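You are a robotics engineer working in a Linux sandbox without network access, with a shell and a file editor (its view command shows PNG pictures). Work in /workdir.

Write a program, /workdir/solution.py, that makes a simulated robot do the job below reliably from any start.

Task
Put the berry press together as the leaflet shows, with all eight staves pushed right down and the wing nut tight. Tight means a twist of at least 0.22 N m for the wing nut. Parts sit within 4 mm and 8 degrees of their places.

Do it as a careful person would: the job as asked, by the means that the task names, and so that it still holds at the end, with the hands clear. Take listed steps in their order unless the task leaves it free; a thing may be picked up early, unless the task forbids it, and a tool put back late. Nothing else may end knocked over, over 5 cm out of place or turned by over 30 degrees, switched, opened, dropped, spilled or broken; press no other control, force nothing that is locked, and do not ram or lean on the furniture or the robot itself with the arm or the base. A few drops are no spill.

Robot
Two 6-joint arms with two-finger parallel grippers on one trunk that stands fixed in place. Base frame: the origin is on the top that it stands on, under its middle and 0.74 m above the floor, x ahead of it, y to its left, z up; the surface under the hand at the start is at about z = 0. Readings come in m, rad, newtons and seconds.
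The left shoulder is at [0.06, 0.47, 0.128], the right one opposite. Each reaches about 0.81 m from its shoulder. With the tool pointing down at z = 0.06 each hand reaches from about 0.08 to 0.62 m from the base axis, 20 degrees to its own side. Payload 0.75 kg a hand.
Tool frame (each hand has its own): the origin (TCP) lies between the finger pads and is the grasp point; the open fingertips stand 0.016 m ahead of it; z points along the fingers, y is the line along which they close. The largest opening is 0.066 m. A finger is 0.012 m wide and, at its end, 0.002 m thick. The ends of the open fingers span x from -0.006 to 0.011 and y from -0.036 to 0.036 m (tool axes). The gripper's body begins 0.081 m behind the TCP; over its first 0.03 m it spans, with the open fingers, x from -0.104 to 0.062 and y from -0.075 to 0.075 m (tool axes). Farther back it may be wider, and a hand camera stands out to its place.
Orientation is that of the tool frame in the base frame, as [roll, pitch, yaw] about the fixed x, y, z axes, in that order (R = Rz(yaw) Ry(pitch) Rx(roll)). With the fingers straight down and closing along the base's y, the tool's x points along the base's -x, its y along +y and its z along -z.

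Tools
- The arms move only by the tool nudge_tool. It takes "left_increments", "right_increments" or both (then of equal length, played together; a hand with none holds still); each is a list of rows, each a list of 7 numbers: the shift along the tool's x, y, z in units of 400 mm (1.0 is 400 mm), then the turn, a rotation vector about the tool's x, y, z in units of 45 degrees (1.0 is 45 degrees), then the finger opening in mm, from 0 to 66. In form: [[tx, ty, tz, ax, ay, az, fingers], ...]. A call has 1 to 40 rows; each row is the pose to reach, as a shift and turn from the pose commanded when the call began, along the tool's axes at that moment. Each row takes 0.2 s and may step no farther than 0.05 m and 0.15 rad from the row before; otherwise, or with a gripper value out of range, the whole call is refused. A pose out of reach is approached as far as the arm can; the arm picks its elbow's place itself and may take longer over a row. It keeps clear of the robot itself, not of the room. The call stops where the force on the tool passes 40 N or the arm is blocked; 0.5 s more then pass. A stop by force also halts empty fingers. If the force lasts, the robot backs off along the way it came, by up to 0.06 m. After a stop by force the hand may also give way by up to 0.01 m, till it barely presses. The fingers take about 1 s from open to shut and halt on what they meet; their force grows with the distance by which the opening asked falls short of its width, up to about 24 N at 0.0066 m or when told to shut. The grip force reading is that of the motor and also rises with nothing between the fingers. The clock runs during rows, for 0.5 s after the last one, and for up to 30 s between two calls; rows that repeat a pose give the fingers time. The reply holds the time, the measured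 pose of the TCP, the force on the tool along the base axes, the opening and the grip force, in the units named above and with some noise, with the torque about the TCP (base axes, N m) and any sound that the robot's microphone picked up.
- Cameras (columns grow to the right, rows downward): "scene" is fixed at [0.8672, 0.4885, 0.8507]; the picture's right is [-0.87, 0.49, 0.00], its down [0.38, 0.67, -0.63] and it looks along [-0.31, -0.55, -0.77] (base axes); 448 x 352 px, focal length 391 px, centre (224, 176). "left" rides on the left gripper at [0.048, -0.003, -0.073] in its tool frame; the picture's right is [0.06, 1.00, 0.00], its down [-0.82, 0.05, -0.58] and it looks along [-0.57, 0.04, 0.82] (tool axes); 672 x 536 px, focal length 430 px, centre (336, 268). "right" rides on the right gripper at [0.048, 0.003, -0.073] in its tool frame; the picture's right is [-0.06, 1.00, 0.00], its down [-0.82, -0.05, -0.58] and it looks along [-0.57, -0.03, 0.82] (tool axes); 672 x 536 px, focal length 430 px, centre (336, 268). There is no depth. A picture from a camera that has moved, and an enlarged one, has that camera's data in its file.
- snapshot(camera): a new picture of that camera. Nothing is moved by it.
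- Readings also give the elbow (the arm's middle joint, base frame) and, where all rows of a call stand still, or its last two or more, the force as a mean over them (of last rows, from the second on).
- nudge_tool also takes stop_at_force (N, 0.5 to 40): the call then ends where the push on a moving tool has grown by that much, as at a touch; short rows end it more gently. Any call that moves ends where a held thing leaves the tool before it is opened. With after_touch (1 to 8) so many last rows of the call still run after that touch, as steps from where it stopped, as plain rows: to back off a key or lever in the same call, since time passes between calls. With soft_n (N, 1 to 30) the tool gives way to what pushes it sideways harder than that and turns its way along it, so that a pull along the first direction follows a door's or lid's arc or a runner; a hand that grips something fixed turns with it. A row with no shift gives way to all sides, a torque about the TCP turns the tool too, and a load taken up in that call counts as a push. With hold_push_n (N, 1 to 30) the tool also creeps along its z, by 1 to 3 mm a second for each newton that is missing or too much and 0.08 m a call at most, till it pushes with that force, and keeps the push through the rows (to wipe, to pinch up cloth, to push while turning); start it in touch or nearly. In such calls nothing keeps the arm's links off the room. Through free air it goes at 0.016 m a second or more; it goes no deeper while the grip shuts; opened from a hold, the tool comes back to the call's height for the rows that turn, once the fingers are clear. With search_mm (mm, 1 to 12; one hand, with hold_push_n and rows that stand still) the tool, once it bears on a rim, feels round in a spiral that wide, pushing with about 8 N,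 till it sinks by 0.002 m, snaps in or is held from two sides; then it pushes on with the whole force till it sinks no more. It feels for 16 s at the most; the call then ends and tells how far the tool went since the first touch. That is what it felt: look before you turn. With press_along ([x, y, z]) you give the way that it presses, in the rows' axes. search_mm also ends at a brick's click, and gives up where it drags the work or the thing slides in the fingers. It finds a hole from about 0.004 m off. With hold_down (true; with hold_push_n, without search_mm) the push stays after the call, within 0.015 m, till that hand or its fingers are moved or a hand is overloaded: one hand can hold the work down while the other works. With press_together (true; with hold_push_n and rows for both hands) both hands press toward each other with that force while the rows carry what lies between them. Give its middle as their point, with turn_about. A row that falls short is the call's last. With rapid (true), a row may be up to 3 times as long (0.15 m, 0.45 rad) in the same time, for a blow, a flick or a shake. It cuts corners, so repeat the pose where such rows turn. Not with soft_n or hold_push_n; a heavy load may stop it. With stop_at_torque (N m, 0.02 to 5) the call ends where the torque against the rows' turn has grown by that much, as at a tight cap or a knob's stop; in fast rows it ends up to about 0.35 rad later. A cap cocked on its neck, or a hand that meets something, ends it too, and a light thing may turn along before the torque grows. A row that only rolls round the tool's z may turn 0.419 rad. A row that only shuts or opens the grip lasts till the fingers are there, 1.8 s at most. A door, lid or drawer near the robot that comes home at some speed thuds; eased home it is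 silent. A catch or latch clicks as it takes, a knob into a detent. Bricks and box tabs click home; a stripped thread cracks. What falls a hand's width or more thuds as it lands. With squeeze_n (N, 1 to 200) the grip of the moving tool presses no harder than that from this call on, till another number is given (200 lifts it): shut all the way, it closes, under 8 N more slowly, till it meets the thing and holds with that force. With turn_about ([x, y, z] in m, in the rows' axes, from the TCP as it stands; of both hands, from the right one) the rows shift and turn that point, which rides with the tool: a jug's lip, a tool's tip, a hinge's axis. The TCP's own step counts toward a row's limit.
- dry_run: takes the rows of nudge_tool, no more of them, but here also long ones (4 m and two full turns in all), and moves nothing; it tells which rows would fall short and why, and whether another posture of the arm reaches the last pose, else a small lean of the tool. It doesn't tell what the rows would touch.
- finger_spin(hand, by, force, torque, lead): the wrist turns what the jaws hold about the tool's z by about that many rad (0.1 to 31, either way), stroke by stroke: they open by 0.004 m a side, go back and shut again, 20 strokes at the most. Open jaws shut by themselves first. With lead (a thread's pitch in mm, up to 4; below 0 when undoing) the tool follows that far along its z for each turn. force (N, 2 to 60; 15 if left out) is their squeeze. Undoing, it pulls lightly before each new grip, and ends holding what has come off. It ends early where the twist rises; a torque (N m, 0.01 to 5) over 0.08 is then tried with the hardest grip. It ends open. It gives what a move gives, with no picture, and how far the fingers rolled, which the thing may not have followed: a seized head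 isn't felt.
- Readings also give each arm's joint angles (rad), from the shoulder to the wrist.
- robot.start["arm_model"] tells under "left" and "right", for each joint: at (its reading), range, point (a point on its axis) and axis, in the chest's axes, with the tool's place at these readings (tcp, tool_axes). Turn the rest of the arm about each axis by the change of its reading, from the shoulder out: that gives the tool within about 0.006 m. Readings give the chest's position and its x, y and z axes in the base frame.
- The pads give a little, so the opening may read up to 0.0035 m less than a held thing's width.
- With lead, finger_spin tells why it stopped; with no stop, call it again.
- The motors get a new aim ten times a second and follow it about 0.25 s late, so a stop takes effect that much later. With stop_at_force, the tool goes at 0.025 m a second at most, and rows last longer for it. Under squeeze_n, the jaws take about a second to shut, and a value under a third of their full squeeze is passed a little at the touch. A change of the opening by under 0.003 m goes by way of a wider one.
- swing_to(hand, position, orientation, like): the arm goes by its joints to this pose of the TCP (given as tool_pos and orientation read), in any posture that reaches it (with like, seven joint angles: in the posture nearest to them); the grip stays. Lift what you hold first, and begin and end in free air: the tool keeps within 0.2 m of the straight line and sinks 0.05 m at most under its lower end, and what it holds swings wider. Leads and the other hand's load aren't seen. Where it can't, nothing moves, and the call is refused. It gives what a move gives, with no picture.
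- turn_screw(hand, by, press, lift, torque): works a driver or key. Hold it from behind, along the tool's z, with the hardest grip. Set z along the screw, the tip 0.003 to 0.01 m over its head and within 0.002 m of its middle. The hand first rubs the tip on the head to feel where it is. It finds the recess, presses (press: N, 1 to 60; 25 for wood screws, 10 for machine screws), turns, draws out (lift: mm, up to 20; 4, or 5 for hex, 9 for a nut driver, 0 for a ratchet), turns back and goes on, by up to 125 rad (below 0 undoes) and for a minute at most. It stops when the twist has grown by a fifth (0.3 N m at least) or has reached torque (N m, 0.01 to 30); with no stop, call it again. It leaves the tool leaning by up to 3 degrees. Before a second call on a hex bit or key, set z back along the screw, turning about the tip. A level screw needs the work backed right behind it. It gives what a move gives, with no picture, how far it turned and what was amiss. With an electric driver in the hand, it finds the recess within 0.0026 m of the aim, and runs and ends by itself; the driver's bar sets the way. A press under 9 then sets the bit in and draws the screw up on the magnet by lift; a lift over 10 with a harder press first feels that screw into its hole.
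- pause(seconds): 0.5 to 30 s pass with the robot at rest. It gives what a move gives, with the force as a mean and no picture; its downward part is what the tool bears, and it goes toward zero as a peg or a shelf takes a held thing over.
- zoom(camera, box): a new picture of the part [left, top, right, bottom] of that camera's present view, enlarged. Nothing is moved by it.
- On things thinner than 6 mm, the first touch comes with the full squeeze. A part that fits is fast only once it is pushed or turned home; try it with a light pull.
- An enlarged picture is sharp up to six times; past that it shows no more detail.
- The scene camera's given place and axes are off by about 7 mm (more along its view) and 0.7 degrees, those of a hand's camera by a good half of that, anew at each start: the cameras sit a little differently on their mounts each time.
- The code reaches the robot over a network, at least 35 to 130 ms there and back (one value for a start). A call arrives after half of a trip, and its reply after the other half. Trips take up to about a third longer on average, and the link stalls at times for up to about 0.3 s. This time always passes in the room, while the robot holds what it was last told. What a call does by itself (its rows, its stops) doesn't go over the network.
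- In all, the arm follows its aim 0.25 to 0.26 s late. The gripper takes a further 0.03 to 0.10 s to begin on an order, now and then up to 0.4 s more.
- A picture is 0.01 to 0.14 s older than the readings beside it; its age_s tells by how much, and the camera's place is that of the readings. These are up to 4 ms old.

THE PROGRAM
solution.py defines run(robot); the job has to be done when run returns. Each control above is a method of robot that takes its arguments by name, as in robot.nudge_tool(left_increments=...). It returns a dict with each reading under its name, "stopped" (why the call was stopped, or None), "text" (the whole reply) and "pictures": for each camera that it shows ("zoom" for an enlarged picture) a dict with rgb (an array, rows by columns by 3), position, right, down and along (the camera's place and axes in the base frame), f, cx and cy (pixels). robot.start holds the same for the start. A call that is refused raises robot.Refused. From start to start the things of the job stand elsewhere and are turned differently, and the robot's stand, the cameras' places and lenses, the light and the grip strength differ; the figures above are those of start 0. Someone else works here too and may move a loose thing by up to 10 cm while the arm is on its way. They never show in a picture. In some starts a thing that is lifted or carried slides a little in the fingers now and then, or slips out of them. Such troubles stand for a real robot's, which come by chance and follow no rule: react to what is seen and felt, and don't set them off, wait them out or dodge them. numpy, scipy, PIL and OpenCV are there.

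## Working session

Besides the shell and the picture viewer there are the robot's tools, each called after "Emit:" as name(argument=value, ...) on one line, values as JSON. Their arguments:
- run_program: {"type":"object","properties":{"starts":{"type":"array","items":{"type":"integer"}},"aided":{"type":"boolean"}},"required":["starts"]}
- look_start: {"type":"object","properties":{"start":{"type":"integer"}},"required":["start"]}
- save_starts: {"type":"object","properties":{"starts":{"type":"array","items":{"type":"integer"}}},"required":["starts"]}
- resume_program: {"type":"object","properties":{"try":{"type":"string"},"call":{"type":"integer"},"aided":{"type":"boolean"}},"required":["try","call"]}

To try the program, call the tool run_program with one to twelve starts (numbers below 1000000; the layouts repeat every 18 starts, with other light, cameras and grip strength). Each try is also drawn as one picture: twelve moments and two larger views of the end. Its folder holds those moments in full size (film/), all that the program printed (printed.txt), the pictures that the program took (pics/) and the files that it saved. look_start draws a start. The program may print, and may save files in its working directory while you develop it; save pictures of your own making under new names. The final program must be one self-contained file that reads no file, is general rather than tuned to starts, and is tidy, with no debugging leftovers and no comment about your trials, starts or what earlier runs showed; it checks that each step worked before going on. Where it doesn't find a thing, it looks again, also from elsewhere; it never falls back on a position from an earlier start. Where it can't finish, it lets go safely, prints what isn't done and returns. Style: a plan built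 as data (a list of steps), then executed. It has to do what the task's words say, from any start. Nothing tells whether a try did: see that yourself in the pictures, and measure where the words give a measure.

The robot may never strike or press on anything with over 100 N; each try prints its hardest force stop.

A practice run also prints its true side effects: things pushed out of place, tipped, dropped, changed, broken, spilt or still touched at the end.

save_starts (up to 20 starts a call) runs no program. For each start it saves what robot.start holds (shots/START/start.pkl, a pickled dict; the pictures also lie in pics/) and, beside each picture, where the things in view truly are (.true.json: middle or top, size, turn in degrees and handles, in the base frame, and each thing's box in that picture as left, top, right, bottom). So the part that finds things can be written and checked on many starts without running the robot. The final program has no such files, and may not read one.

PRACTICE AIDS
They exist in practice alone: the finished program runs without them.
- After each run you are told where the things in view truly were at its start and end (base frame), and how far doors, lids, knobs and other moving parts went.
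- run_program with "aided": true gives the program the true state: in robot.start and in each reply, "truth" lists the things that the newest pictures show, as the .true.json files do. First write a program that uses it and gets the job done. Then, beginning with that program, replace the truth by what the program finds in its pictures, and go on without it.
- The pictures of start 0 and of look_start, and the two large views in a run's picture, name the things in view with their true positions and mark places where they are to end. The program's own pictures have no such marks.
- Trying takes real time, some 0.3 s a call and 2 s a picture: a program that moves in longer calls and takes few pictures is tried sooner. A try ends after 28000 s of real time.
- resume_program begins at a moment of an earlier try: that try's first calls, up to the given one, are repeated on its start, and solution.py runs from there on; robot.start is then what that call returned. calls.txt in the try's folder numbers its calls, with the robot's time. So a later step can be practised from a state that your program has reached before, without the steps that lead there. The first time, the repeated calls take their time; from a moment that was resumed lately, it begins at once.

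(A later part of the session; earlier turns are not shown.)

```bash
cd /workdir; cat src/c_parts.py src/e_belief.py; cat my/tail.py
```

```text
# ---------------------------------------------------------------- the parts, the board and the hand

BOARD_TOP = 14 * MM
BOARD_SIZE = np.array([329, 819]) * MM
PAN_FLOOR, PAN_RADIUS, SPINDLE_TOP = 30 * MM, 77 * MM, 171 * MM
SLOT_RADIUS = 50.7 * MM
FINGER_TIP = 16 * MM
PAD_MIDDLE = 3 * MM


def pan_shape():
    s = Shape(3 * MM)
    outer, inner, top, bottom = PAN_RADIUS, 73 * MM, 43 * MM, 24.5 * MM
    s.solid(circle(outer, 32), bottom, PAN_FLOOR)
    s.solid(circle(inner - 4 * MM, 12), 0, bottom)
    half = np.array([1, np.tan(np.pi / 24)])
    for k in range(1, 24):
        s.solid([r * half * [1, side] for r in (inner, outer - 0.6 * MM) for side in (-1, 1)], PAN_FLOOR, top,
                turn(EZ, (k - 6) * np.pi / 12))
    for a, b in itertools.pairwise(circle(1, 144, -np.pi / 2)[5:-4]):
        out = np.r_[a + b, 0]
        for r, z, faces, kind in ((outer, top, (EZ, out), SHARP), (inner, top, (EZ, -out), SHARP),
                                  (inner, PAN_FLOOR, (EZ, -out), HOLLOW), (outer, bottom, (-EZ, out), SHARP)):
            s.edge([*a * r, z], [*b * r, z], *faces, kind)
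    for x in (-12.4, 10.4):
        s.prism(rectangle(x, x + 2, -100, -77) * MM, 23 * MM, 41 * MM)
    s.prism(rectangle(-10.4, 10.4, -100, -77) * MM, 23 * MM, 27 * MM, uprights=False)
    s.cylinder(5.9 * MM, PAN_FLOOR, SPINDLE_TOP)
    for k in range(4):
        s.prism(rectangle(62, 67, -9, 9) * MM, PAN_FLOOR, 37 * MM, turn(EZ, (k + 0.5) * np.pi / 2))
    return s.done()


def cage_shape():
    s = Shape(2.5 * MM)
    outer, inner = 59.7 * MM, 41.4 * MM
    half = np.array([1, np.tan(np.pi / 8)])
    for low, high in np.array([[-30, -18.5], [18.5, 30]]) * MM:
        for k in range(8):
            T = turn(EZ, k * np.pi / 4)
            s.solid([r * half * [1, side] for r in (inner, outer) for side in (-1, 1)], low, high, T)
            s.loop(rectangle(44.6, 56.8, -14.7, 14.7) * MM, high, 1, True, T=T)
        for z, up in ((low, -1), (high, 1)):
            s.loop(octagon(outer), z, up)
            s.loop(octagon(inner), z, up, True)
    for k in range(4):
        s.prism(rectangle(47, 60.7, -5, 5) * MM, -18.5 * MM, 18.5 * MM, turn(EZ, (k - 0.25) * np.pi / 2),
                rims=(False, False))
    for k in range(2):
        s.prism(rectangle(59.7, 82, -10.7, 10.7) * MM, 17.5 * MM, 30 * MM, turn(EZ, k * np.pi))
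    return s.done()


def stave_shape():
    s = Shape()
    big, small, shoulder, end = centred(11, 28) * MM, centred(7, 24) * MM, 38 * MM, 40 * MM
    s.hull([[*p, up * z] for outline, z in ((big, shoulder), (small, end)) for p in outline for up in (-1, 1)])
    sides = [-EY, EX, EY, -EX]
    for k in range(4):
        s.edge([*big[k], -shoulder], [*big[k], shoulder], sides[k - 1], sides[k])
        for up in (-1, 1):
            bevel = sides[k] + up * EZ
            s.edge([*big[k], up * shoulder], [*big[k - 3], up * shoulder], sides[k], bevel)
            s.edge([*small[k], up * end], [*small[k - 3], up * end], up * EZ, bevel)
    return s.done()


def ring_shape(radius, height, bore):
    s = Shape()
    s.cylinder(radius, -height / 2, height / 2)
    s.bore(bore, -height / 2, height / 2)
    return s.done()


def plate_shape():
    s = Shape()
    s.cylinder(39 * MM, -17 * MM, -5 * MM)
    s.cylinder(16 * MM, -5 * MM, 17 * MM, rims=(False, True))
    s.loop(circle(16 * MM, 40), -5 * MM, 1, kind=HOLLOW)
    s.bore(7.6 * MM, -17 * MM, 17 * MM)
    return s.done()


def block_shape():
    s = Shape()
    s.prism(centred(72, 30) * MM, -8 * MM, 8 * MM)
    s.bore(7 * MM, -8 * MM, 8 * MM)
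    return s.done()


def nut_shape():
    s = Shape()
    s.cylinder(13 * MM, -9 * MM, 9 * MM)
    s.bore(6.3 * MM, -9 * MM, 9 * MM)
    wing = np.array([[11, -6], [26, -0.6], [29, 17.6], [21, 19], [11, 8.6]]) * MM
    for k in range(2):
        s.prism(wing, -3.25 * MM, 3.25 * MM, turn(EZ, k * np.pi) @ turn(EX, np.pi / 2))
    return s.done()


def press_shape():
    """The room that the finished press takes up, however it is turned."""
    s = Shape(8 * MM)
    for radius, low, high in ((84, 0, 88), (60, 88, 108), (40, 108, 160), (8, 160, 172)):
        s.solid(circle(radius * MM), low * MM, high * MM)
    return s.done()


def board_shape():
    s = Shape(10 * MM)
    s.prism(centred(*BOARD_SIZE), 0, BOARD_TOP)
    return s.done()


def leaflet_shape(width=0.419, length=0.302, lean=29 * DEG, foot=0.19):
    """The leaflet's frame lies under the middle of its lower edge, with x towards the board."""
    s = Shape(10 * MM)
    face = turn(EY, np.pi / 2 - lean)
    s.prism(rectangle(-length, 0, -width / 2, width / 2), -2 * MM, 0, face, rims=(False, True), uprights=False)
    for y in np.linspace(-width / 2, width / 2, 20)[:-1]:
        s.solid(rectangle(-length, 0, y, y + width / 19), -2 * MM, -1 * MM, face)
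    s.solid(rectangle(-foot, 0, -width / 2, width / 2), 0, 2 * MM)
    return s.done()


def finger_shape(side):
    """A finger at zero opening, in the tool's frame; side is the sign of its y."""
    def corner(back, front, outer):
        x = PAD_MIDDLE + (5.8 * MM + 0.205 * back if front else -5.8 * MM - 0.345 * back)
        return np.array([x, side * (min(1.2 * MM + 0.4 * back, 27 * MM) if outer else 0.087 * back), FINGER_TIP - back])

    s = Shape(1 * MM)
    for a, b in (((0, 1, 1), (40 * MM, 1, 1)), ((0, 0, 0), (40 * MM, 0, 0)), ((0, 1, 0), (0, 0, 0))):
        s.edge(corner(*a), corner(*b), EX, EX)
    s.hull([corner(back, front, outer) for back in (0, 65 * MM) for front in (0, 1) for outer in (0, 1)])
    s.solid(rectangle(-31, 30, side * 5, side * 28) * MM, -80 * MM, -49 * MM)
    return s.done()


def palm_shape():
    """The rail, the two cameras and the wrist, each somewhat larger than it is."""
    s = Shape(10 * MM)
    for outline, low, high in (((-36, 36, -78, 78), -116, -80), ((-108, -36, -27, 27), -145, -78),
                               ((36, 62, -17, 17), -111, -70), ((-45, 45, -40, 40), -225, -116)):
        s.solid(rectangle(*outline) * MM, low * MM, high * MM)
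    return s.done()


def link_shape():
    s = Shape(15 * MM)
    s.solid(octagon(42 * MM), -0.03, 0.33)
    return s.done()


PRESS, BOARD, LEAFLET, PALM, LINK = press_shape(), board_shape(), leaflet_shape(), palm_shape(), link_shape()
FINGERS = {side: finger_shape(side) for side in (-1, 1)}

UPRIGHT, FLIPPED = np.eye(4), turn(EX, np.pi)
X_UP, Y_UP = turn(EY, -np.pi / 2), turn(EX, np.pi / 2)


@dataclass(eq=False)
class Kind:
    name: str
    shape: Shape
    fold: int                 # it looks the same this many times in a turn about its z; 0 if it is round
    flips: bool               # it looks the same upside down
    rests: list               # the ways it can lie on a flat top, the wanted one first
    tint: tuple               # its colour against the board's (lightness, redness, yellowness), and the leeway in each
    leans: tuple = ()         # tilts at which it may lie on the board's edge
    twins: int = 1            # it looks much the same this many times within one fold

    def height(self, axes):
        """How high its origin is when it stands on a flat top, turned like this."""
        return -(self.shape.corners @ axes[2, :3]).min()

    def likes(self, round_fold=24):
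        """The turns that leave it looking the same."""
        fold = self.fold or round_fold
        return [turn(EZ, 2 * np.pi * k / fold) @ flip for flip in (UPRIGHT, FLIPPED)[:1 + self.flips]
                for k in range(fold)]


PAN = Kind("pan", pan_shape(), 1, False, [UPRIGHT], ((-0.7, 0.95, -0.3), (0.6, 0.35, 0.25)), twins=72)
CAGE = Kind("cage", cage_shape(), 2, False, [UPRIGHT], ((-0.2, -0.2, -0.35), (0.8, 0.2, 0.25)), (9 * DEG,), twins=4)
STAVE = Kind("stave", stave_shape(), 2, True, [X_UP, Y_UP], ((-0.25, 0.02, -0.14), (0.7, 0.13, 0.16)), (20 * DEG,))
TUBE = Kind("drain tube", ring_shape(13 * MM, 50 * MM, 8.2 * MM), 0, True, [UPRIGHT, X_UP],
            ((-0.1, -0.19, -0.4), (0.7, 0.13, 0.14)), (18 * DEG,))
PLATE = Kind("pressing plate", plate_shape(), 0, False, [UPRIGHT], ((-0.1, 0.04, 0.02), (0.6, 0.14, 0.18)), (14 * DEG,))
BLOCK = Kind("pressing block", block_shape(), 2, True, [UPRIGHT, Y_UP], ((-0.4, 0.22, -0.07), (0.7, 0.15, 0.17)),
             (15 * DEG, 29 * DEG))
COLLAR = Kind("thrust collar", ring_shape(17 * MM, 10 * MM, 7.8 * MM), 0, True, [UPRIGHT],
              ((-0.3, 0.0, 0.48), (0.8, 0.2, 0.25)), (30 * DEG, 50 * DEG))
NUT = Kind("wing nut", nut_shape(), 2, False, [UPRIGHT], ((-1.4, -0.21, -0.42), (0.7, 0.2, 0.2)))


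# ---------------------------------------------------------------- what is known, and how well

class Belief:
    """One Kalman filter over the errors of the arms, the cameras and the things."""

    def __init__(self):
        self.spread, self.members = np.zeros((0, 0)), []

    def add(self, member, spread):
        start = len(self.spread)
        self.spread = np.pad(self.spread, (0, len(spread)))
        self.spread[start:, start:] = spread
        self.members.append(member)
        return slice(start, len(self.spread))

    def blank(self):
        return np.zeros((6, len(self.spread)))

    def redefine(self, span, rates, noise):
        """The errors in span become rates @ errors, plus new noise."""
        mixed = rates @ self.spread
        self.spread[span], self.spread[:, span] = mixed, mixed.T
        self.spread[span, span] = mixed @ rates.T + noise

    def absorb(self, rates, before, step, after):
        """Takes in that rates @ errors, with the spread before, turned out as step with the spread after."""
        gain = np.linalg.solve(before, rates @ self.spread).T
        self.spread -= gain @ (before - after) @ gain.T
        self.spread = (self.spread + self.spread.T) / 2
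        change = gain @ step
        for member in self.members:
            member.correct(change[member.span])

    def measure(self, rates, value, deviations):
        before = rates @ self.spread @ rates.T + np.diag(np.square(deviations))
        self.absorb(rates, before, value, 0 * before)


class Frame:
    """A pose that is known roughly, in the base frame or riding on a parent."""

    def __init__(self, belief, parent, local, spread):
        self.belief, self.parent, self.local = belief, parent, local
        self.span = belief.add(self, spread)

    def correct(self, change):
        self.local = nudged(self.local, change)

    @property
    def pose(self):
        return self.local if self.parent is None else self.parent.pose @ self.local

    @property
    def position(self):
        return self.pose[:3, 3]

    def parent_axes(self):
        return np.eye(6) if self.parent is None else np.kron(np.eye(2), self.parent.pose[:3, :3])

    def rates_on(self, parent):
        """How a point here would move with the belief's errors if it rode on parent."""
        return self.belief.blank() if parent is None else carry(parent.pose[:3, 3], self.position) @ parent.rates()

    def rates(self):
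        rates = self.rates_on(self.parent)
        rates[:, self.span] += self.parent_axes()
        return rates

    def put(self, T, spread, parent=None):
        """Forgets the old pose: it is at T, with that spread (base axes) against the parent."""
        self.parent, self.local = parent, T if parent is None else inv(parent.pose) @ T
        self.belief.redefine(self.span, self.belief.blank(), 0)
        self.loosen(spread)

    def attach(self, parent):
        T, rates = self.pose, self.rates() - self.rates_on(parent)
        self.parent, self.local = parent, T if parent is None else inv(parent.pose) @ T
        self.belief.redefine(self.span, self.parent_axes().T @ rates, 0)

    def loosen(self, spread):
        self.belief.spread[self.span, self.span] += self.parent_axes().T @ spread @ self.parent_axes()


class Thing(Frame):
    def __init__(self, belief, kind):
        super().__init__(belief, None, np.eye(4), np.zeros((6, 6)))
        self.kind, self.shape = kind, kind.shape
        self.seen = self.found = self.fitted = False

    @property
    def body(self):
        return self.shape, self.pose


# ======== development harness (not part of the final program)
import copyreg, json, os, pickle, sys, time, traceback, types
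np.set_printoptions(precision=2, suppress=True, linewidth=200)
_G = globals()
_S = dict(calls=0, n=0, log=None, robot=None, t=0, truth=None, step='')
def _L(*a): print('[%d %.0f]' % (_S['calls'], _S['t']), *a, file=_S['log'], flush=True)
class _Robot:
    def __init__(s, r): s.r, s.start, s.Refused = r, r.start, r.Refused
    def __getattr__(s, name):
        def f(**k):
            r = getattr(s.r, name)(**k); _S['calls'] += 1; _S['t'] = r.get('t', _S['t'])
            if r.get('truth') and r.get('pictures'): _S['truth'] = r['truth']
            opts = {a: b for a, b in k.items() if 'increments' not in a and name != 'swing_to'}
            if r.get('stopped') or (opts and name not in ('zoom', 'snapshot')): _L(name, opts, '|', r.get('stopped'), '|', [l for l in r['text'].split('\n') if not l.startswith(('left_', 'right_', 'chest', 't:'))])
            elif 'sound' in r.get('text', '') or 'heard' in r.get('text', ''): _L('SOUND', [l for l in r['text'].split('\n') if 'sound' in l or 'heard' in l])
            return r
        return f
class _P(pickle.Pickler):
    def persistent_id(s, o):
        if isinstance(o, _Robot): return ('robot',)
        if isinstance(o, (Kind, Shape)):
            for n, v in _G.items():
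                if v is o: return ('g', n)
                if isinstance(v, Kind) and v.shape is o: return ('shape', n)
        if isinstance(o, type) and _G.get(o.__name__) is o: return ('g', o.__name__)
class _U(pickle.Unpickler):
    def persistent_load(s, p): return _S['robot'] if p[0] == 'robot' else _G[p[1]] if p[0] == 'g' else _G[p[1]].shape
def _name(w, f):
    return f.kind.name.split()[-1] if isinstance(f, Thing) else 'board' if f is w.board else f.name if isinstance(f, Arm) else 'cam'
_match = World.match
def _shape_name(s):
    for n, v in _G.items():
        if v is s or (isinstance(v, Kind) and v.shape is s): return n
    return 'F%d' % (1 if s is FINGERS[1] else -1)
def _mat(w, view, camera, frame, bodies, others, *a, **k):
    m = _match(w, view, camera, frame, bodies, others, *a, **k); _S['n'] += 1
    if not hasattr(view, 'id'):
        view.id = _S['n']; cv2.imwrite('view%d.jpg' % view.id, np.ascontiguousarray(view.rgb[..., ::-1]), [1, 96, cv2.IMWRITE_JPEG_SAMPLING_FACTOR, cv2.IMWRITE_JPEG_SAMPLING_FACTOR_444])
    cam = 'scene' if camera is w.scene else camera.parent.name; m.n = _S['n']
    near = [b for b in others if b[0] is LEAFLET or norm(b[1][:3, 3] - frame.position) < 0.45]
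    with open('sees.pkl', 'ab') as f: pickle.dump((m.n, view.id, view.f, view.centre, view.camera, [(_shape_name(s), T) for s, T in bodies], [(_shape_name(s), T) for s, T in near], frame.position, m.before, m.step, m.score), f)
    _S['log'].write('[%d %.0f]   see#%d %s>%s%s %.2f n%d %s %s sd %s\n' % (_S['calls'], _S['t'], m.n, cam[0], _name(w, frame), '+%d' % (len(bodies) - 1) if len(bodies) > 1 else '', m.score, m.count, (m.step[:3] / MM).round(1), (m.step[3:] / DEG).round(1), (np.sqrt(np.diag(m.before))[:3] / MM).round(1)))
    return m
World.match = _mat
_learn = World.learn
def _lea(w, camera, frame, m):
    if m.n != _S['n']: _L('    took #%d' % m.n)
    return _learn(w, camera, frame, m)
World.learn = _lea
_follow = Arm.follow
def _fol(a, goals, *x, **k):
    r = _follow(a, goals, *x, **k)
    e = step_between(a.pose_at(goals[-1]), a.pose)
    _L('  %s %d rows at' % (a.name[0], len(goals)), (a.position / MM).round(0), 'err', (e[:3] / MM).round(1), '%.1f°' % (norm(e[3:]) / DEG), 'dq', ((a.q - goals[-1]) * 1e3).round(0), 'w%.1f' % (a.width / MM))
    return r
Arm.follow = _fol
_call = Arm.call
def _cal(a, *x, **k):
    r = _call(a, *x, **k)
    with open('wrench.txt', 'a') as f: print(a.side, int(a.in_step), *a.q, *a.command, *a.wrench, file=f)
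    return r
Arm.call = _cal
def _trace(cls, names):
    for n in names:
        def wrapper(f, n):
            def g(s, *a, **k):
                _L(n, *[x.name if isinstance(x, Arm) else x.kind.name if hasattr(x, 'kind') else '' for x in a])
                return f(s, *a, **k)
            return g
        if hasattr(cls, n): setattr(cls, n, wrapper(getattr(cls, n), n))
_trace(Assembly, 'pick put_down relay search inspect shut_on let_go line_up wiggle is_seated fetch_stave recover'.split())
def run(robot):
    _S['robot'] = rb = _Robot(robot); _S['log'] = open('log.txt', 'w'); t0 = time.time()
    conf = json.load(open('/workdir/my/conf.json')); plan = make_plan(); first = 0
    if robot.start['t'] > 0.5:
        job, first, seats, _S['calls'] = _U(open(conf['resume'], 'rb')).load()
        for s, old in zip(plan, seats):
            if s.arguments: s.arguments[0].__dict__.update({k: v for k, v in old[0].__dict__.items() if k in ('thing', 'tight')})
    else: job = Assembly(rb)
    _G['_job'] = job
    def save(k, tag=''): _P(open('ck%d%s.pkl' % (k, tag), 'wb')).dump((job, k, [s.arguments for s in plan], _S['calls']))
    _print = print
    def pr(*a, **k):
        if 'file' not in k: _L('PRINT', *a)
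        _print(*a, **k)
    _G['print'] = pr
    try:
        for k in range(first, min(len(plan), conf.get('until', 99))):
            if k in conf.get('skip', []): continue
            if 'exec' in conf: exec(open(conf['exec']).read(), _G, dict(job=job, plan=plan, k=k))
            _L('==== step', k, plan[k].name); save(k); _S['save'] = lambda tag, k=k: (save(k, tag), _L('saved', k, tag))
            if not carry_out(job, plan[k]): print('GAVE UP at', plan[k].name); break
        else: _L('==== end'); save(k + 1)
    except BaseException: print(traceback.format_exc()[-900:])
    for a in job.arms: _L(a.name, 'offsets', a.errors[:6] / DEG, a.errors[6:9] / MM, a.errors[9:11] / DEG, 'mount', step_between(a.mount, a.camera.local)[:3] / MM, 'trim', a.trim.ravel() * 1e3)
    print('calls', _S['calls'], 'sim %.0f s real %.0f s cpu %.0f s' % (_S['t'], time.time() - t0, time.process_time()))
```

```bash
cd /workdir; ls runs; sed -n '378,$p' runs/015*/log.txt | grep -v 'took\|n0 ' | sed 's/ dq \[[^]]*\]//; s/ sd \[[^]]*\]//' | cut -c1-150 | head -90; ls runs/015*/; cat my/sv.py
```

```text
002_start1
003_start17
004_start17
005_start12
006_start12
007_start12
007_start15
008_start12
009_start0
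009_start1
009_start2
009_start3
009_start4
009_start5
009_start6
009_start7
009_start8
010_start10
010_start11
010_start12
010_start13
010_start14
010_start15
010_start16
010_start17
010_start9
011_start16
012_start0
012_start3
013_start0
013_start3
015_start3
[448 986] ==== step 16 fit the wing nut
[448 986] search 
[448 986] relay wing nut right
[449 993]   r 17 rows at [ 310. -500.  280.] err [-0.1  0.1  2.3] 0.6° w40.4
[449 993] pick left wing nut 
[450 998]   l 20 rows at [601. 217.  85.] err [-0.   1.3 -1.2] 0.1° w43.7
[451 998]   see#134 l>stave 0.81 n51 [-0.  -0.4  0.1] [-0.1 -0.1 -0.1]
[451 998]   see#136 l>nut 0.71 n256 [ 0.4 -1.7 -0.3] [-0.2 -0.3 -0. ]
[452 1001]   l 9 rows at [605. 202.  35.] err [0.3 1.1 0.9] 0.1° w43.7
[452 1001] shut_on left wing nut 
[454 1004]   l 5 rows at [604. 202.  68.] err [ -1.5   0.7 -10.5] 0.9° w24.2
[454 1004] put_down left 
[455 1009]   l 23 rows at [376. -28.  62.] err [ 0.3 -0.5 -0.5] 0.3° w24.2
[456 1009]   see#137 l>pan 0.47 n162 [ 0.6 -0.2  2.2] [-0.1 -0.1  0.1]
[456 1009]   see#138 l>nut 0.44 n237 [-0.4  0.1 -0.1] [ 0.3 -0.3 -1. ]
[456 1009]   see#139 l>nut 0.43 n238 [-0.5  0.3  0.1] [ 1.2 -0.3 -0.9]
[456 1009]   see#140 l>nut 0.43 n238 [-0.5  0.3  0.1] [ 1.3 -0.4 -0.9]
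[457 1012]   l 6 rows at [375. -29.  35.] err [-1.2 -1.4  1.5] 0.3° w24.2
[457 1012] let_go left 
[459 1015]   l 6 rows at [366. -17.  81.] err [-3.  -1.9 -5.8] 0.9° w40.4
[460 1015]   see#141 l>cage+4 0.23 n445 [3.3 0.8 0.5] [-0.1 -0.   0.3]
[460 1015]   see#142 l>pan 0.50 n249 [ 0.9 -0.5  2.2] [-0.1 -0.   0.1]
[460 1015]   see#143 l>nut 0.65 n257 [ 1.2  0.1 -0.1] [ 0.1 -0.5 -0.3]
[460 1015] relay wing nut right
[460 1015] pick left wing nut 
[461 1021]   l 11 rows at [375. -23.  90.] err [ 0.2 -0.   2.1] 0.3° w44.4
[462 1021]   see#144 l>pan 0.56 n193 [ 3.5 -1.6  1.6] [ 0.  -0.2  0.3]
[462 1021]   see#145 l>nut 0.67 n222 [-0.8  0.3 -0.9] [ 0.2 -0.2 -0.7]
[463 1024]   l 9 rows at [374. -29.  33.] err [ 0.2 -0.6  0.1] 0.3° w44.1
[463 1024] shut_on left wing nut 
[465 1027]   l 5 rows at [372. -28.  68.] err [ -2.    0.6 -10.3] 0.9° w25.1
[465 1027] put_down left 
[466 1030]   l 10 rows at [377. -30.  56.] err [-0.7  1.  -5.9] 0.5° w25.1
[467 1030]   see#146 l>pan 0.42 n97 [-0.1 -0.5  0.6] [-0. -0. -0.]
[467 1030]   see#147 l>nut 0.49 n230 [-0.4  0.2 -0.3] [ 0.4 -0.2 -0.1]
[467 1030]   see#148 l>nut 0.46 n235 [-0.4  0.2 -0.2] [-0.  -0.2  1.6]
[467 1030]   see#149 l>nut 0.47 n235 [-0.5  0.2 -0.2] [ 0.2 -0.9  1.3]
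[468 1033]   l 6 rows at [377. -31.  35.] err [-1.  -0.2  2.4] 0.4° w25.1
[468 1033] let_go left 
[470 1036]   l 6 rows at [372. -25.  82.] err [-2.1 -1.3 -5. ] 0.9° w40.1
[471 1036]   see#150 l>pan 0.57 n252 [ 0.2 -0.6  0.8] [-0.   0.2  0. ]
[471 1036]   see#151 l>nut 0.69 n225 [ 1.   0.1 -0.8] [ 0.3 -0.4  0.1]
[471 1036] relay wing nut right
[471 1036] pick left wing nut 
[472 1042]   l 10 rows at [372. -23.  89.] err [-0.8 -0.5  1.4] 0.3° w44.1
[473 1042]   see#152 l>pan 0.58 n280 [ 0.1 -0.3  0. ] [0.1 0.1 0. ]
[473 1042]   see#153 l>nut 0.69 n221 [-0.1 -0.3 -0.7] [ 0.2 -0.2 -0. ]
[474 1045]   l 9 rows at [375. -31.  35.] err [-1.1 -2.2  2.2] 0.4° w44.1
[475 1047]   l 5 rows at [374. -29.  33.] err [-2.6 -0.2  0.3] 0.2° w44.1
[475 1047] shut_on left wing nut 
[477 1050]   l 5 rows at [374. -29.  71.] err [-1.9  0.3 -7. ] 0.9° w8.9
[477 1050] PRINT fit the wing nut: the wing nut slipped out of the fingers
[477 1050] search 
[478 1050]   see#154 s>nut 0.74 n155 [-4.  -3.7 -5.5] [-0.5  0.4  0.6]
[478 1050] relay wing nut right
[478 1050] pick left wing nut 
[479 1058]   l 10 rows at [365. -23.  84.] err [-0.4  0.4 -3.9] 0.4° w44.0
[480 1058]   see#155 l>pan 0.68 n288 [ 1.5 -1.3 -0.5] [ 0.2 -0.   0.1]
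[480 1058]   see#156 l>nut 0.69 n224 [ 0.7 -0.3 -0.7] [-0.   0.2  1.3]
[481 1061]   l 9 rows at [369. -29.  35.] err [-0.8  0.   2.4] 0.3° w44.0
[482 1062]   l 5 rows at [369. -29.  33.] err [-0.8  0.1  0.4] 0.3° w44.0
[482 1062] shut_on left wing nut 
[484 1065]   l 5 rows at [369. -28.  68.] err [-1.1  1.  -9.6] 1.0° w25.3
[484 1065] put_down left 
[485 1068]   l 10 rows at [377. -28.  57.] err [ 0.1  0.8 -4. ] 0.5° w25.3
[486 1068]   see#157 l>pan 0.45 n96 [-0.2 -0.5  0.5] [-0. -0. -0.]
[486 1068]   see#158 l>nut 0.40 n233 [-0.2 -0.1 -0.2] [ 0.1  0.1 -1.3]
[486 1068]   see#159 l>nut 0.40 n232 [-0.2 -0.2 -0.3] [ 0.8  0.2 -1.4]
[486 1068]   see#160 l>nut 0.40 n233 [-0.2 -0.1 -0.2] [ 0.1  0.  -1.3]
[486 1068] PRINT fit the wing nut: the wing nut is not to be made out in the fingers
[486 1068] search 
[486 1068] relay wing nut right
[486 1068] pick left wing nut 
[487 1079]   l 11 rows at [374. -22. 109.] err [ 0.2  0.3 -2.2] 0.3° w44.0
[488 1079]   see#161 l>cage+4 0.16 n497 [ 0.8 -0.2  0.3] [-0.  -0.   0.1]
[488 1079]   see#162 l>pan 0.54 n273 [ 0.2 -0.6  0.3] [0.  0.1 0. ]
[488 1079]   see#163 l>nut 0.14 n235 [-3.5  1.8 -0.4] [-0.5 -0.3 -1.6]
[488 1079]   see#164 l>nut 0.71 n216 [-0.   0.   0.1] [-0.3  0.6 -1.4]
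[488 1079] PRINT fit the wing nut: the wing nut is not where it was
[488 1079] search 
[488 1079] relay wing nut right
[488 1079] pick left wing nut 
[489 1091]   l 7 rows at [373. -22.  86.] err [-0.8 -0.  -1.6] 0.3° w44.0
[490 1091]   see#165 l>pan 0.63 n324 [ 1.1 -1.3 -0.3] [ 0.1 -0.   0.1]
[490 1091]   see#166 l>nut 0.68 n222 [ 0.1 -0.2 -0.7] [0.1 0.  1.1]
[491 1094]   l 9 rows at [377. -29.  38.] err [ 0.9 -1.1  5.4] 0.6° w44.0
[492 1096]   l 5 rows at [376. -28.  34.] err [-0.1  0.1  1.1] 0.1° w44.0
[492 1096] shut_on left wing nut 
[494 1098]   l 5 rows at [375. -29.  74.] err [-1.7 -1.1 -3.9] 0.5° w25.3
[494 1098] put_down left 
calls.txt
ck11.pkl
ck12.pkl
ck13.pkl
ck14.pkl
ck15.pkl
ck16.pkl
ck6.pkl
film
film.png
log.txt
pics
printed.txt
sees.pkl
solution.py
view1.jpg
view100.jpg
view104.jpg
view107.jpg
view109.jpg
view112.jpg
view114.jpg
view117.jpg
view119.jpg
view121.jpg
view123.jpg
view127.jpg
view13.jpg
view131.jpg
view134.jpg
view137.jpg
view141.jpg
view144.jpg
view146.jpg
view150.jpg
view152.jpg
view154.jpg
view155.jpg
view157.jpg
view16.jpg
view161.jpg
view165.jpg
view167.jpg
view171.jpg
view173.jpg
view176.jpg
view180.jpg
view182.jpg
view184.jpg
view19.jpg
view23.jpg
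view27.jpg
view31.jpg
view34.jpg
view37.jpg
view4.jpg
view41.jpg
view44.jpg
view45.jpg
view47.jpg
view48.jpg
view51.jpg
view53.jpg
view57.jpg
view6.jpg
view60.jpg
view61.jpg
view64.jpg
view66.jpg
view67.jpg
view68.jpg
view7.jpg
view72.jpg
view76.jpg
view80.jpg
view84.jpg
view88.jpg
view9.jpg
view92.jpg
view95.jpg
view96.jpg
wrench.txt
from vis import *
def shape_of(n): return FINGERS[int(n[1:])] if n in('F1','F-1') else globals()[n].shape if isinstance(globals()[n],Kind) else globals()[n]
def records(run):
    d=glob.glob(f'/workdir/runs/{run}')[0]; f=open(d+'/sees.pkl','rb'); R={}
    try:
        while 1: r=pickle.load(f); R[r[0]]=(d,*r)
    except EOFError: return R
def unpack(r):
    d,n,vid,f,c,cam,bodies,others,origin,before,step,score=r
    v=View(cv2.imread(f'{d}/view{vid}.jpg')[...,::-1].copy(),f,c,cam)
    return v,[(shape_of(s),T) for s,T in bodies],[(shape_of(s),T) for s,T in others],origin,before,step,score
def placed(bodies,origin,step):
    M=pose(origin+step[:3],rot(step[3:]))@pose(-origin); return [(s,M@T) for s,T in bodies]
if __name__=='__main__':
    R=records(sys.argv[1]); ims=[]; refit='r' in sys.argv; full='f' in sys.argv
    for n in [int(a) for a in sys.argv[2:] if a.isdigit()]:
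        v,b,o,origin,before,step,score=unpack(R[n])
        if refit: m=fit(v,b,origin,before,o); step,score=m.step,m.score
        try: im=overlay(v,placed(b,origin,step),o,scale=3,crop=not full,pad=30)
        except Exception: im=v.rgb[...,::-1].copy()
        s=min(640/im.shape[1],640/im.shape[0]); im=cv2.resize(im,None,fx=s,fy=s,interpolation=cv2.INTER_AREA)
        cv2.putText(im,'%d %.2f'%(n,score),(4,18),0,.6,(255,0,255),2); ims.append(im)
    mont(ims,'/workdir/my/a.png',min(3,len(ims)))
```

```bash
cd /workdir; cat src/d_vision.py src/a_geometry.py
```

```text
# ---------------------------------------------------------------- fitting shapes to pictures

BINS = 12
EDGE_CONTRAST = 0.016


class View:
    """A picture, its camera's pose (x right, y down, z along) and maps of its edges."""

    def __init__(self, rgb, f, centre, camera, mask=None):
        self.rgb, self.f, self.centre, self.camera = rgb, f, np.asarray(centre, float), camera
        self.height, self.width = rgb.shape[:2]
        self.mask = np.zeros(rgb.shape[:2], bool) if mask is None else mask
        self.slopes, self.maps = None, {}

    @staticmethod
    def of(picture):
        axes = np.c_[picture["right"], picture["down"], picture["along"]]
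        camera = pose(picture["position"], Rotation.from_matrix(axes).as_matrix())
        return View(np.asarray(picture["rgb"]), picture["f"], [picture["cx"] - 0.5, picture["cy"] - 0.5], camera)

    def part(self, pixels, border, shrink=1):
        """The part of the picture round some pixels, or None if there is next to nothing of it."""
        size = [self.width, self.height]
        low = np.clip(np.floor(pixels.min(0) - border), 0, size).astype(int)
        count = (np.clip(np.ceil(pixels.max(0) + border), 0, size).astype(int) - low) // shrink
        if count.min() < 12:
            return None
        window = np.s_[low[1]:low[1] + count[1] * shrink, low[0]:low[0] + count[0] * shrink]
        rgb = cv2.resize(self.rgb[window], count.tolist(), interpolation=cv2.INTER_AREA)
        mask = self.mask[window].reshape(count[1], shrink, count[0], shrink).any((1, 3))
        return View(rgb, self.f / shrink, (self.centre - low + 0.5) / shrink - 0.5, self.camera, mask)

    @property
    def eye(self):
        return self.camera[:3, 3]

    def project(self, points):
        local = (np.asarray(points) - self.eye) @ self.camera[:3, :3]
        return self.centre + self.f * local[..., :2] / np.maximum(local[..., 2:], 5e-3)

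    def on_level(self, pixels, z):
        xy = (np.asarray(pixels, float) - self.centre) / self.f
        rays = np.concatenate([xy, np.ones(xy.shape[:-1] + (1,))], -1) @ self.camera[:3, :3].T
        return self.eye + rays * (z - self.eye[2]) / np.minimum(rays[..., 2:], -1e-3)

    def shows(self, pixels, border=3):
        u, v = np.round(pixels).astype(int).T
        inside = (u >= border) & (v >= border) & (u < self.width - border) & (v < self.height - border)
        return inside & ~self.mask[np.clip(v, 0, self.height - 1), np.clip(u, 0, self.width - 1)]

    def pixel_rates(self, points):
        """How the pixels of points change as the points move: n x 2 x 3."""
        axes = self.camera[:3, :3]
        local = (points - self.eye) @ axes
        z = local[:, 2, None, None]
        return self.f / z * (axes.T[:2] - local[:, :2, None] / z * axes.T[2])

    def gradients(self):
        """Each colour's slopes along the rows and columns, as shares of its brightness nearby."""
        if self.slopes is None:
            colour = cv2.GaussianBlur(self.rgb.astype(np.float32), (0, 0), 0.9)
            gain = 0.125 / (cv2.blur(colour, (21, 21)) + 30) * ~self.mask[..., None]
            self.slopes = cv2.Sobel(colour, cv2.CV_32F, 1, 0) * gain, cv2.Sobel(colour, cv2.CV_32F, 0, 1) * gain
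        return self.slopes

    def edge_maps(self, blur):
        """For each direction, how much each pixel lies near an edge of that direction (0 to 255)."""
        if 0 not in self.maps:
            gx, gy = self.gradients()
            xx, yy, xy = (np.einsum("ijk,ijk->ij", a, b) / 3 for a, b in ((gx, gx), (gy, gy), (gx, gy)))
            size = np.sqrt(xx + yy)
            across = 0.5 * np.arctan2(2 * xy, xx - yy)
            v, u = np.indices(size.shape, np.float32)
            du, dv = np.cos(across), np.sin(across)
            beside = [cv2.remap(size, u + s * du, v + s * dv, cv2.INTER_LINEAR) for s in (-1, 1)]
            ridge = size >= np.maximum(*beside)
            strength = 255 * size[ridge] ** 2 / (size[ridge] ** 2 + EDGE_CONTRAST ** 2)
            off = wrap(across[ridge] - np.arange(BINS)[:, None] * np.pi / BINS, np.pi)
            self.maps[0] = np.zeros((BINS, *size.shape), np.uint8)
            self.maps[0][:, ridge] = strength * np.exp(-0.5 * (off / 0.22) ** 2)
        if blur not in self.maps:
            disc = cv2.getStructuringElement(cv2.MORPH_ELLIPSE, (2 * (blur // 2) + 1,) * 2)
            self.maps[blur] = np.array([cv2.GaussianBlur(cv2.dilate(m, disc), (0, 0), 0.5 + 0.4 * blur)
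                                        for m in self.maps[0]])
        return self.maps[blur]

    def edges_across(self, pixels, normals, reach):
        """Along each normal, the offset and strength of the edge that best continues it."""
        steps = np.arange(-reach - 1, reach + 1.01, 0.5, dtype=np.float32)
        u, v = (pixels[:, :, None] + normals[:, :, None] * steps).astype(np.float32).transpose(1, 0, 2)
        gx, gy = (cv2.remap(g, u, v, cv2.INTER_LINEAR) for g in self.gradients())
        nx, ny = normals[:, 0, None, None], normals[:, 1, None, None]
        size = np.sqrt(((gx * nx + gy * ny) ** 2).mean(2))
        slant = np.sqrt(((gx * ny - gy * nx) ** 2).mean(2))
        left, mid, right = size[:, :-2], size[:, 1:-1], size[:, 2:]
        peak = (mid >= left) & (mid > right) & (slant[:, 1:-1] < 0.6 * mid)
        strength = peak * mid ** 2 / (mid ** 2 + EDGE_CONTRAST ** 2)
        best = np.argmax(strength * np.exp(-0.5 * (steps[1:-1] / (0.6 * reach)) ** 2), 1)
        rows = np.arange(len(best))
        a, b, c = left[rows, best], mid[rows, best], right[rows, best]
        fine = np.clip(0.5 * (a - c) / np.minimum(a - 2 * b + c, -1e-9), -1, 1)
        return steps[1:-1][best] + 0.5 * fine, strength[rows, best]


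def unhidden(points, eye, others):
    """Which points none of the other bodies [(shape, pose)] hides from the eye."""
    keep = np.ones(len(points), bool)
    rays = unit(points - eye)
    for shape, T in others:
        middle = apply(T, shape.middle) - eye
        near = keep & (middle @ middle - (rays @ middle) ** 2 < shape.radius ** 2)
        if near.any():
            back = inv(T)
            keep[near] = ~shape.hides(apply(back, points[near]), apply(back, eye))
    return keep


def visible_edges(view, shape, T, others=(), most=700, clipped=True):
    """Edge points of a shape at T that the view shows, a few pixels apart: positions, pixels, normals and rates."""
    chosen = np.flatnonzero(shape.facing(apply(inv(T), view.eye)))
    chosen = chosen[(apply(T, shape.points[chosen]) - view.eye) @ view.camera[:3, 2] > 0.02]
    points = apply(T, shape.points[chosen])
    rates = view.pixel_rates(points)
    along = np.einsum("nij,nj->ni", rates, shape.strides[chosen] @ T[:3, :3].T)
    shares = np.minimum(1, np.linalg.norm(along, axis=1) / 2.2)
    if clipped:
        shares *= view.shows(view.project(points))
    keep = shape.lots[chosen] < shares * min(1, most / (shares.sum() + 1))
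    keep[keep] = unhidden(points[keep], view.eye, [(shape, T), *others])
    return points[keep], view.project(points[keep]), unit(along[keep, ::-1] * [-1, 1]), rates[keep]


def direction_bins(normals):
    return np.round(np.arctan2(normals[:, 1], normals[:, 0]) / np.pi * BINS).astype(int) % BINS


def gather(view, bodies, step, origin, others):
    """Visible edge points of bodies that make a step about origin: pixels, normals and rates by the step."""
    motion = pose(origin + step[:3], rot(step[3:])) @ pose(-origin)
    placed = [(shape, motion @ T) for shape, T in bodies]
    found = [visible_edges(view, shape, T, [*others, *placed[:k], *placed[k + 1:]])
             for k, (shape, T) in enumerate(placed)]
    points, pixels, normals, rates = (np.concatenate(part) for part in zip(*found))
    return pixels, normals, np.concatenate([rates, np.cross((points - origin - step[:3])[:, None], rates)], 2)


def search(view, pixels, normals, rates, count=2500):
    """A random search, from coarse to fine, for steps that lay edge points on the picture's edges.

    The rates are by a step of unit spread, and so are the steps that it returns.
    """
    random = np.random.default_rng(1)
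    keep = random.permutation(len(pixels))[:260]
    pixels, bins, rates = pixels[keep].astype(np.float32) + 0.5, direction_bins(normals[keep]), rates[keep]
    stiffness = np.einsum("nia,nib->ab", rates, rates) / len(rates)
    flat = rates.reshape(-1, 6).T.astype(np.float32)

    def merit(tries, blur):
        u, v = (pixels + (tries.astype(np.float32) @ flat).reshape(len(tries), -1, 2)).transpose(2, 0, 1)
        u, v = np.clip(u, 0, view.width - 1).astype(np.int32), np.clip(v, 0, view.height - 1).astype(np.int32)
        return view.edge_maps(blur)[bins, v, u].mean(1) / (255 if blur > 1 else 128) - 0.004 * (tries ** 2).sum(1)

    def distinct(tries, merits, apart, most):
        kept = []
        for k in np.argsort(-merits)[:300]:
            gaps = tries[kept] - tries[k]
            if np.all(np.einsum("na,ab,nb->n", gaps, stiffness, gaps) > apart ** 2):
                kept.append(k)
                if len(kept) == most:
                    break
        return tries[kept]

    width = np.sqrt(np.trace(stiffness))
    blurs = [b for b in (12, 6, 3, 1) if b <= max(3, width / 2)]
    tries = np.vstack([np.zeros(6), random.normal(size=(int(min(count, 60 * width ** 1.5)), 6))])
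    for blur, most in zip(blurs, (24, 16, 10, 6)[-len(blurs):]):
        jitter = np.linalg.cholesky(np.linalg.inv(np.eye(6) * 2 + stiffness / (0.6 * blur + 0.5) ** 2))
        tries = distinct(tries, merit(tries, blur), blur, most)
        for scale in (1.5, 1.0, 0.6):
            more = tries[:, None] + random.normal(size=(len(tries), 50, 6)) @ jitter.T * scale
            more[:, 0] = tries
            merits = merit(more.reshape(-1, 6), blur).reshape(len(tries), -1)
            tries = more[np.arange(len(tries)), merits.argmax(1)]
    return distinct(tries, merit(tries, 1), 1.5, 3 if width > 4 else 1)


@dataclass
class Fit:
    step: np.ndarray          # what the bodies have to move by
    spread: np.ndarray        # the covariance of that step
    score: float = 0.0        # how well their edges then lie on the picture's, from 0 to 1
    count: int = 0            # how many edge points are in view
    before: np.ndarray = None  # the covariance within which it was sought


def score_of(normals, strengths, gaps):
    """The share of edge points that lie on edges of the picture, with the worst direction counting half."""
    hits = strengths * np.exp(-0.5 * (gaps / 1.2) ** 2)
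    every = normals.T @ normals + 2 * np.eye(2)
    matched = normals.T @ (normals * hits[:, None]) + 2 * hits.mean() * np.eye(2)
    return float(hits.mean() + np.linalg.eigvals(np.linalg.solve(every, matched)).real.min()) / 2


def polish(view, bodies, origin, spread, step, others):
    """Least squares on the distances between the bodies' edges and the picture's."""
    prior = np.linalg.inv(spread)
    for reach in (4, 3, 2, 2):
        pixels, normals, rates = gather(view, bodies, step, origin, others)
        if len(pixels) < 12:
            return Fit(step, spread)
        gaps, strengths = view.edges_across(pixels, normals, reach)
        rows = np.einsum("ni,nia->na", normals, rates)
        change = np.zeros(6)
        for _ in range(4):
            left = gaps - rows @ change
            weights = strengths / (1 + (left / (0.35 * reach)) ** 2) ** 2 * min(0.5, 60 / len(gaps))
            information = rows.T @ (rows * weights[:, None])
            change = np.linalg.solve(information + prior, rows.T @ (weights * gaps) - prior @ step)
        step = np.concatenate([step[:3] + change[:3], rotvec(rot(change[3:]) @ rot(step[3:]))])
    return Fit(step, np.linalg.inv(information + prior), score_of(normals, strengths, left), len(gaps))


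def fit(view, bodies, origin, spread, others=()):
    """Moves bodies [(shape, pose)] as one, within the spread of a step about origin, to match the view."""
    root = np.linalg.cholesky(spread)
    pixels, normals, rates = gather(view, bodies, np.zeros(6), origin, others)
    if len(pixels) < 12:
        return Fit(np.zeros(6), spread)
    rates = rates @ root
    near = view.part(pixels, 25 + 3 * np.sqrt((rates ** 2).sum(2).max()))
    steps = search(near, pixels + near.centre - view.centre, normals, rates) @ root.T
    fits = [polish(near, bodies, origin, spread, step, others) for step in steps]
    most = max(f.count for f in fits) + 1
    return max(fits, key=lambda f: f.score * (f.count / most) ** 0.3 - 0.003 * f.step @ np.linalg.solve(spread, f.step))
import itertools
from collections.abc import Callable
from dataclasses import dataclass, replace

import cv2
import numpy as np
from scipy.spatial import ConvexHull, KDTree
from scipy.spatial.transform import Rotation

cv2.setNumThreads(1)

MM = 0.001
DEG = np.pi / 180
EX, EY, EZ = np.eye(3)


class Trouble(Exception):
    """A step did not go as planned."""


# ---------------------------------------------------------------- poses (4 x 4 matrices)

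def rot(vector):
    return cv2.Rodrigues(np.array(vector, float))[0]


def rotvec(matrix):
    if np.trace(matrix[:3, :3]) < 0:
        return Rotation.from_matrix(matrix[:3, :3]).as_rotvec()
    sine = np.array([matrix[2, 1] - matrix[1, 2], matrix[0, 2] - matrix[2, 0], matrix[1, 0] - matrix[0, 1]]) / 2
    return sine / np.sinc(np.arctan2(norm(sine), (np.trace(matrix[:3, :3]) - 1) / 2) / np.pi)


def pose(position=(0, 0, 0), axes=None):
    T = np.eye(4)
    T[:3, 3] = position
    if axes is not None:
        T[:3, :3] = axes[:3, :3]
    return T


def shift(x=0.0, y=0.0, z=0.0):
    return pose((x, y, z))


def turn(axis, angle):
    return pose(axes=rot(np.asarray(axis, float) * angle))


def inv(T):
    return pose(-T[:3, :3].T @ T[:3, 3], T[:3, :3].T)


def apply(T, points):
    return np.asarray(points) @ T[:3, :3].T + T[:3, 3]


def nudged(T, step):
    """T shifted by step[:3] and turned about its own origin by step[3:], both in the outer frame's axes."""
    return pose(T[:3, 3] + step[:3], rot(step[3:]) @ T[:3, :3])


def step_between(A, B):
    """The step with nudged(A, step) == B."""
    return np.concatenate([B[:3, 3] - A[:3, 3], rotvec(B[:3, :3] @ A[:3, :3].T)])


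def moved(T, offset):
    return pose(T[:3, 3] + offset, T)


def norm(v):
    return float(np.linalg.norm(v))


def unit(v):
    v = np.asarray(v, float)
    return v / np.maximum(np.linalg.norm(v, axis=-1, keepdims=True), 1e-12)


def skew(v):
    return np.array([[0, -v[2], v[1]], [v[2], 0, -v[0]], [-v[1], v[0], 0]])


def cross(a, b):
    return skew(a) @ b


def carry(origin, new_origin):
    """Turns a small step about one point into the same step about another."""
    matrix = np.eye(6)
    matrix[:3, 3:] = skew(origin - new_origin)
    return matrix


def wrap(angle, period=2 * np.pi):
    return (angle + period / 2) % period - period / 2


def heading_of(v):
    return float(np.arctan2(v[1], v[0]))


def angle_between(a, b):
    return float(np.arccos(np.clip(unit(a) @ unit(b), -1, 1)))


def aligning(a, b):
    """The smallest rotation that takes direction a to direction b."""
    return rot(unit(cross(a, b)) * angle_between(a, b))


def spread_of(shifts, turns, axes=np.eye(3)):
    """The covariance of a step from standard deviations (m, rad) along the given axes."""
    root = np.zeros((6, 6))
    root[:3, :3], root[3:, 3:] = axes[:3, :3] * shifts, axes[:3, :3] * turns
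    return root @ root.T
```

```bash
cd /workdir/my; OMP_NUM_THREADS=1 python3 sv.py '015*' 136 138 147 158 153 142
```

```text
(no output)
```

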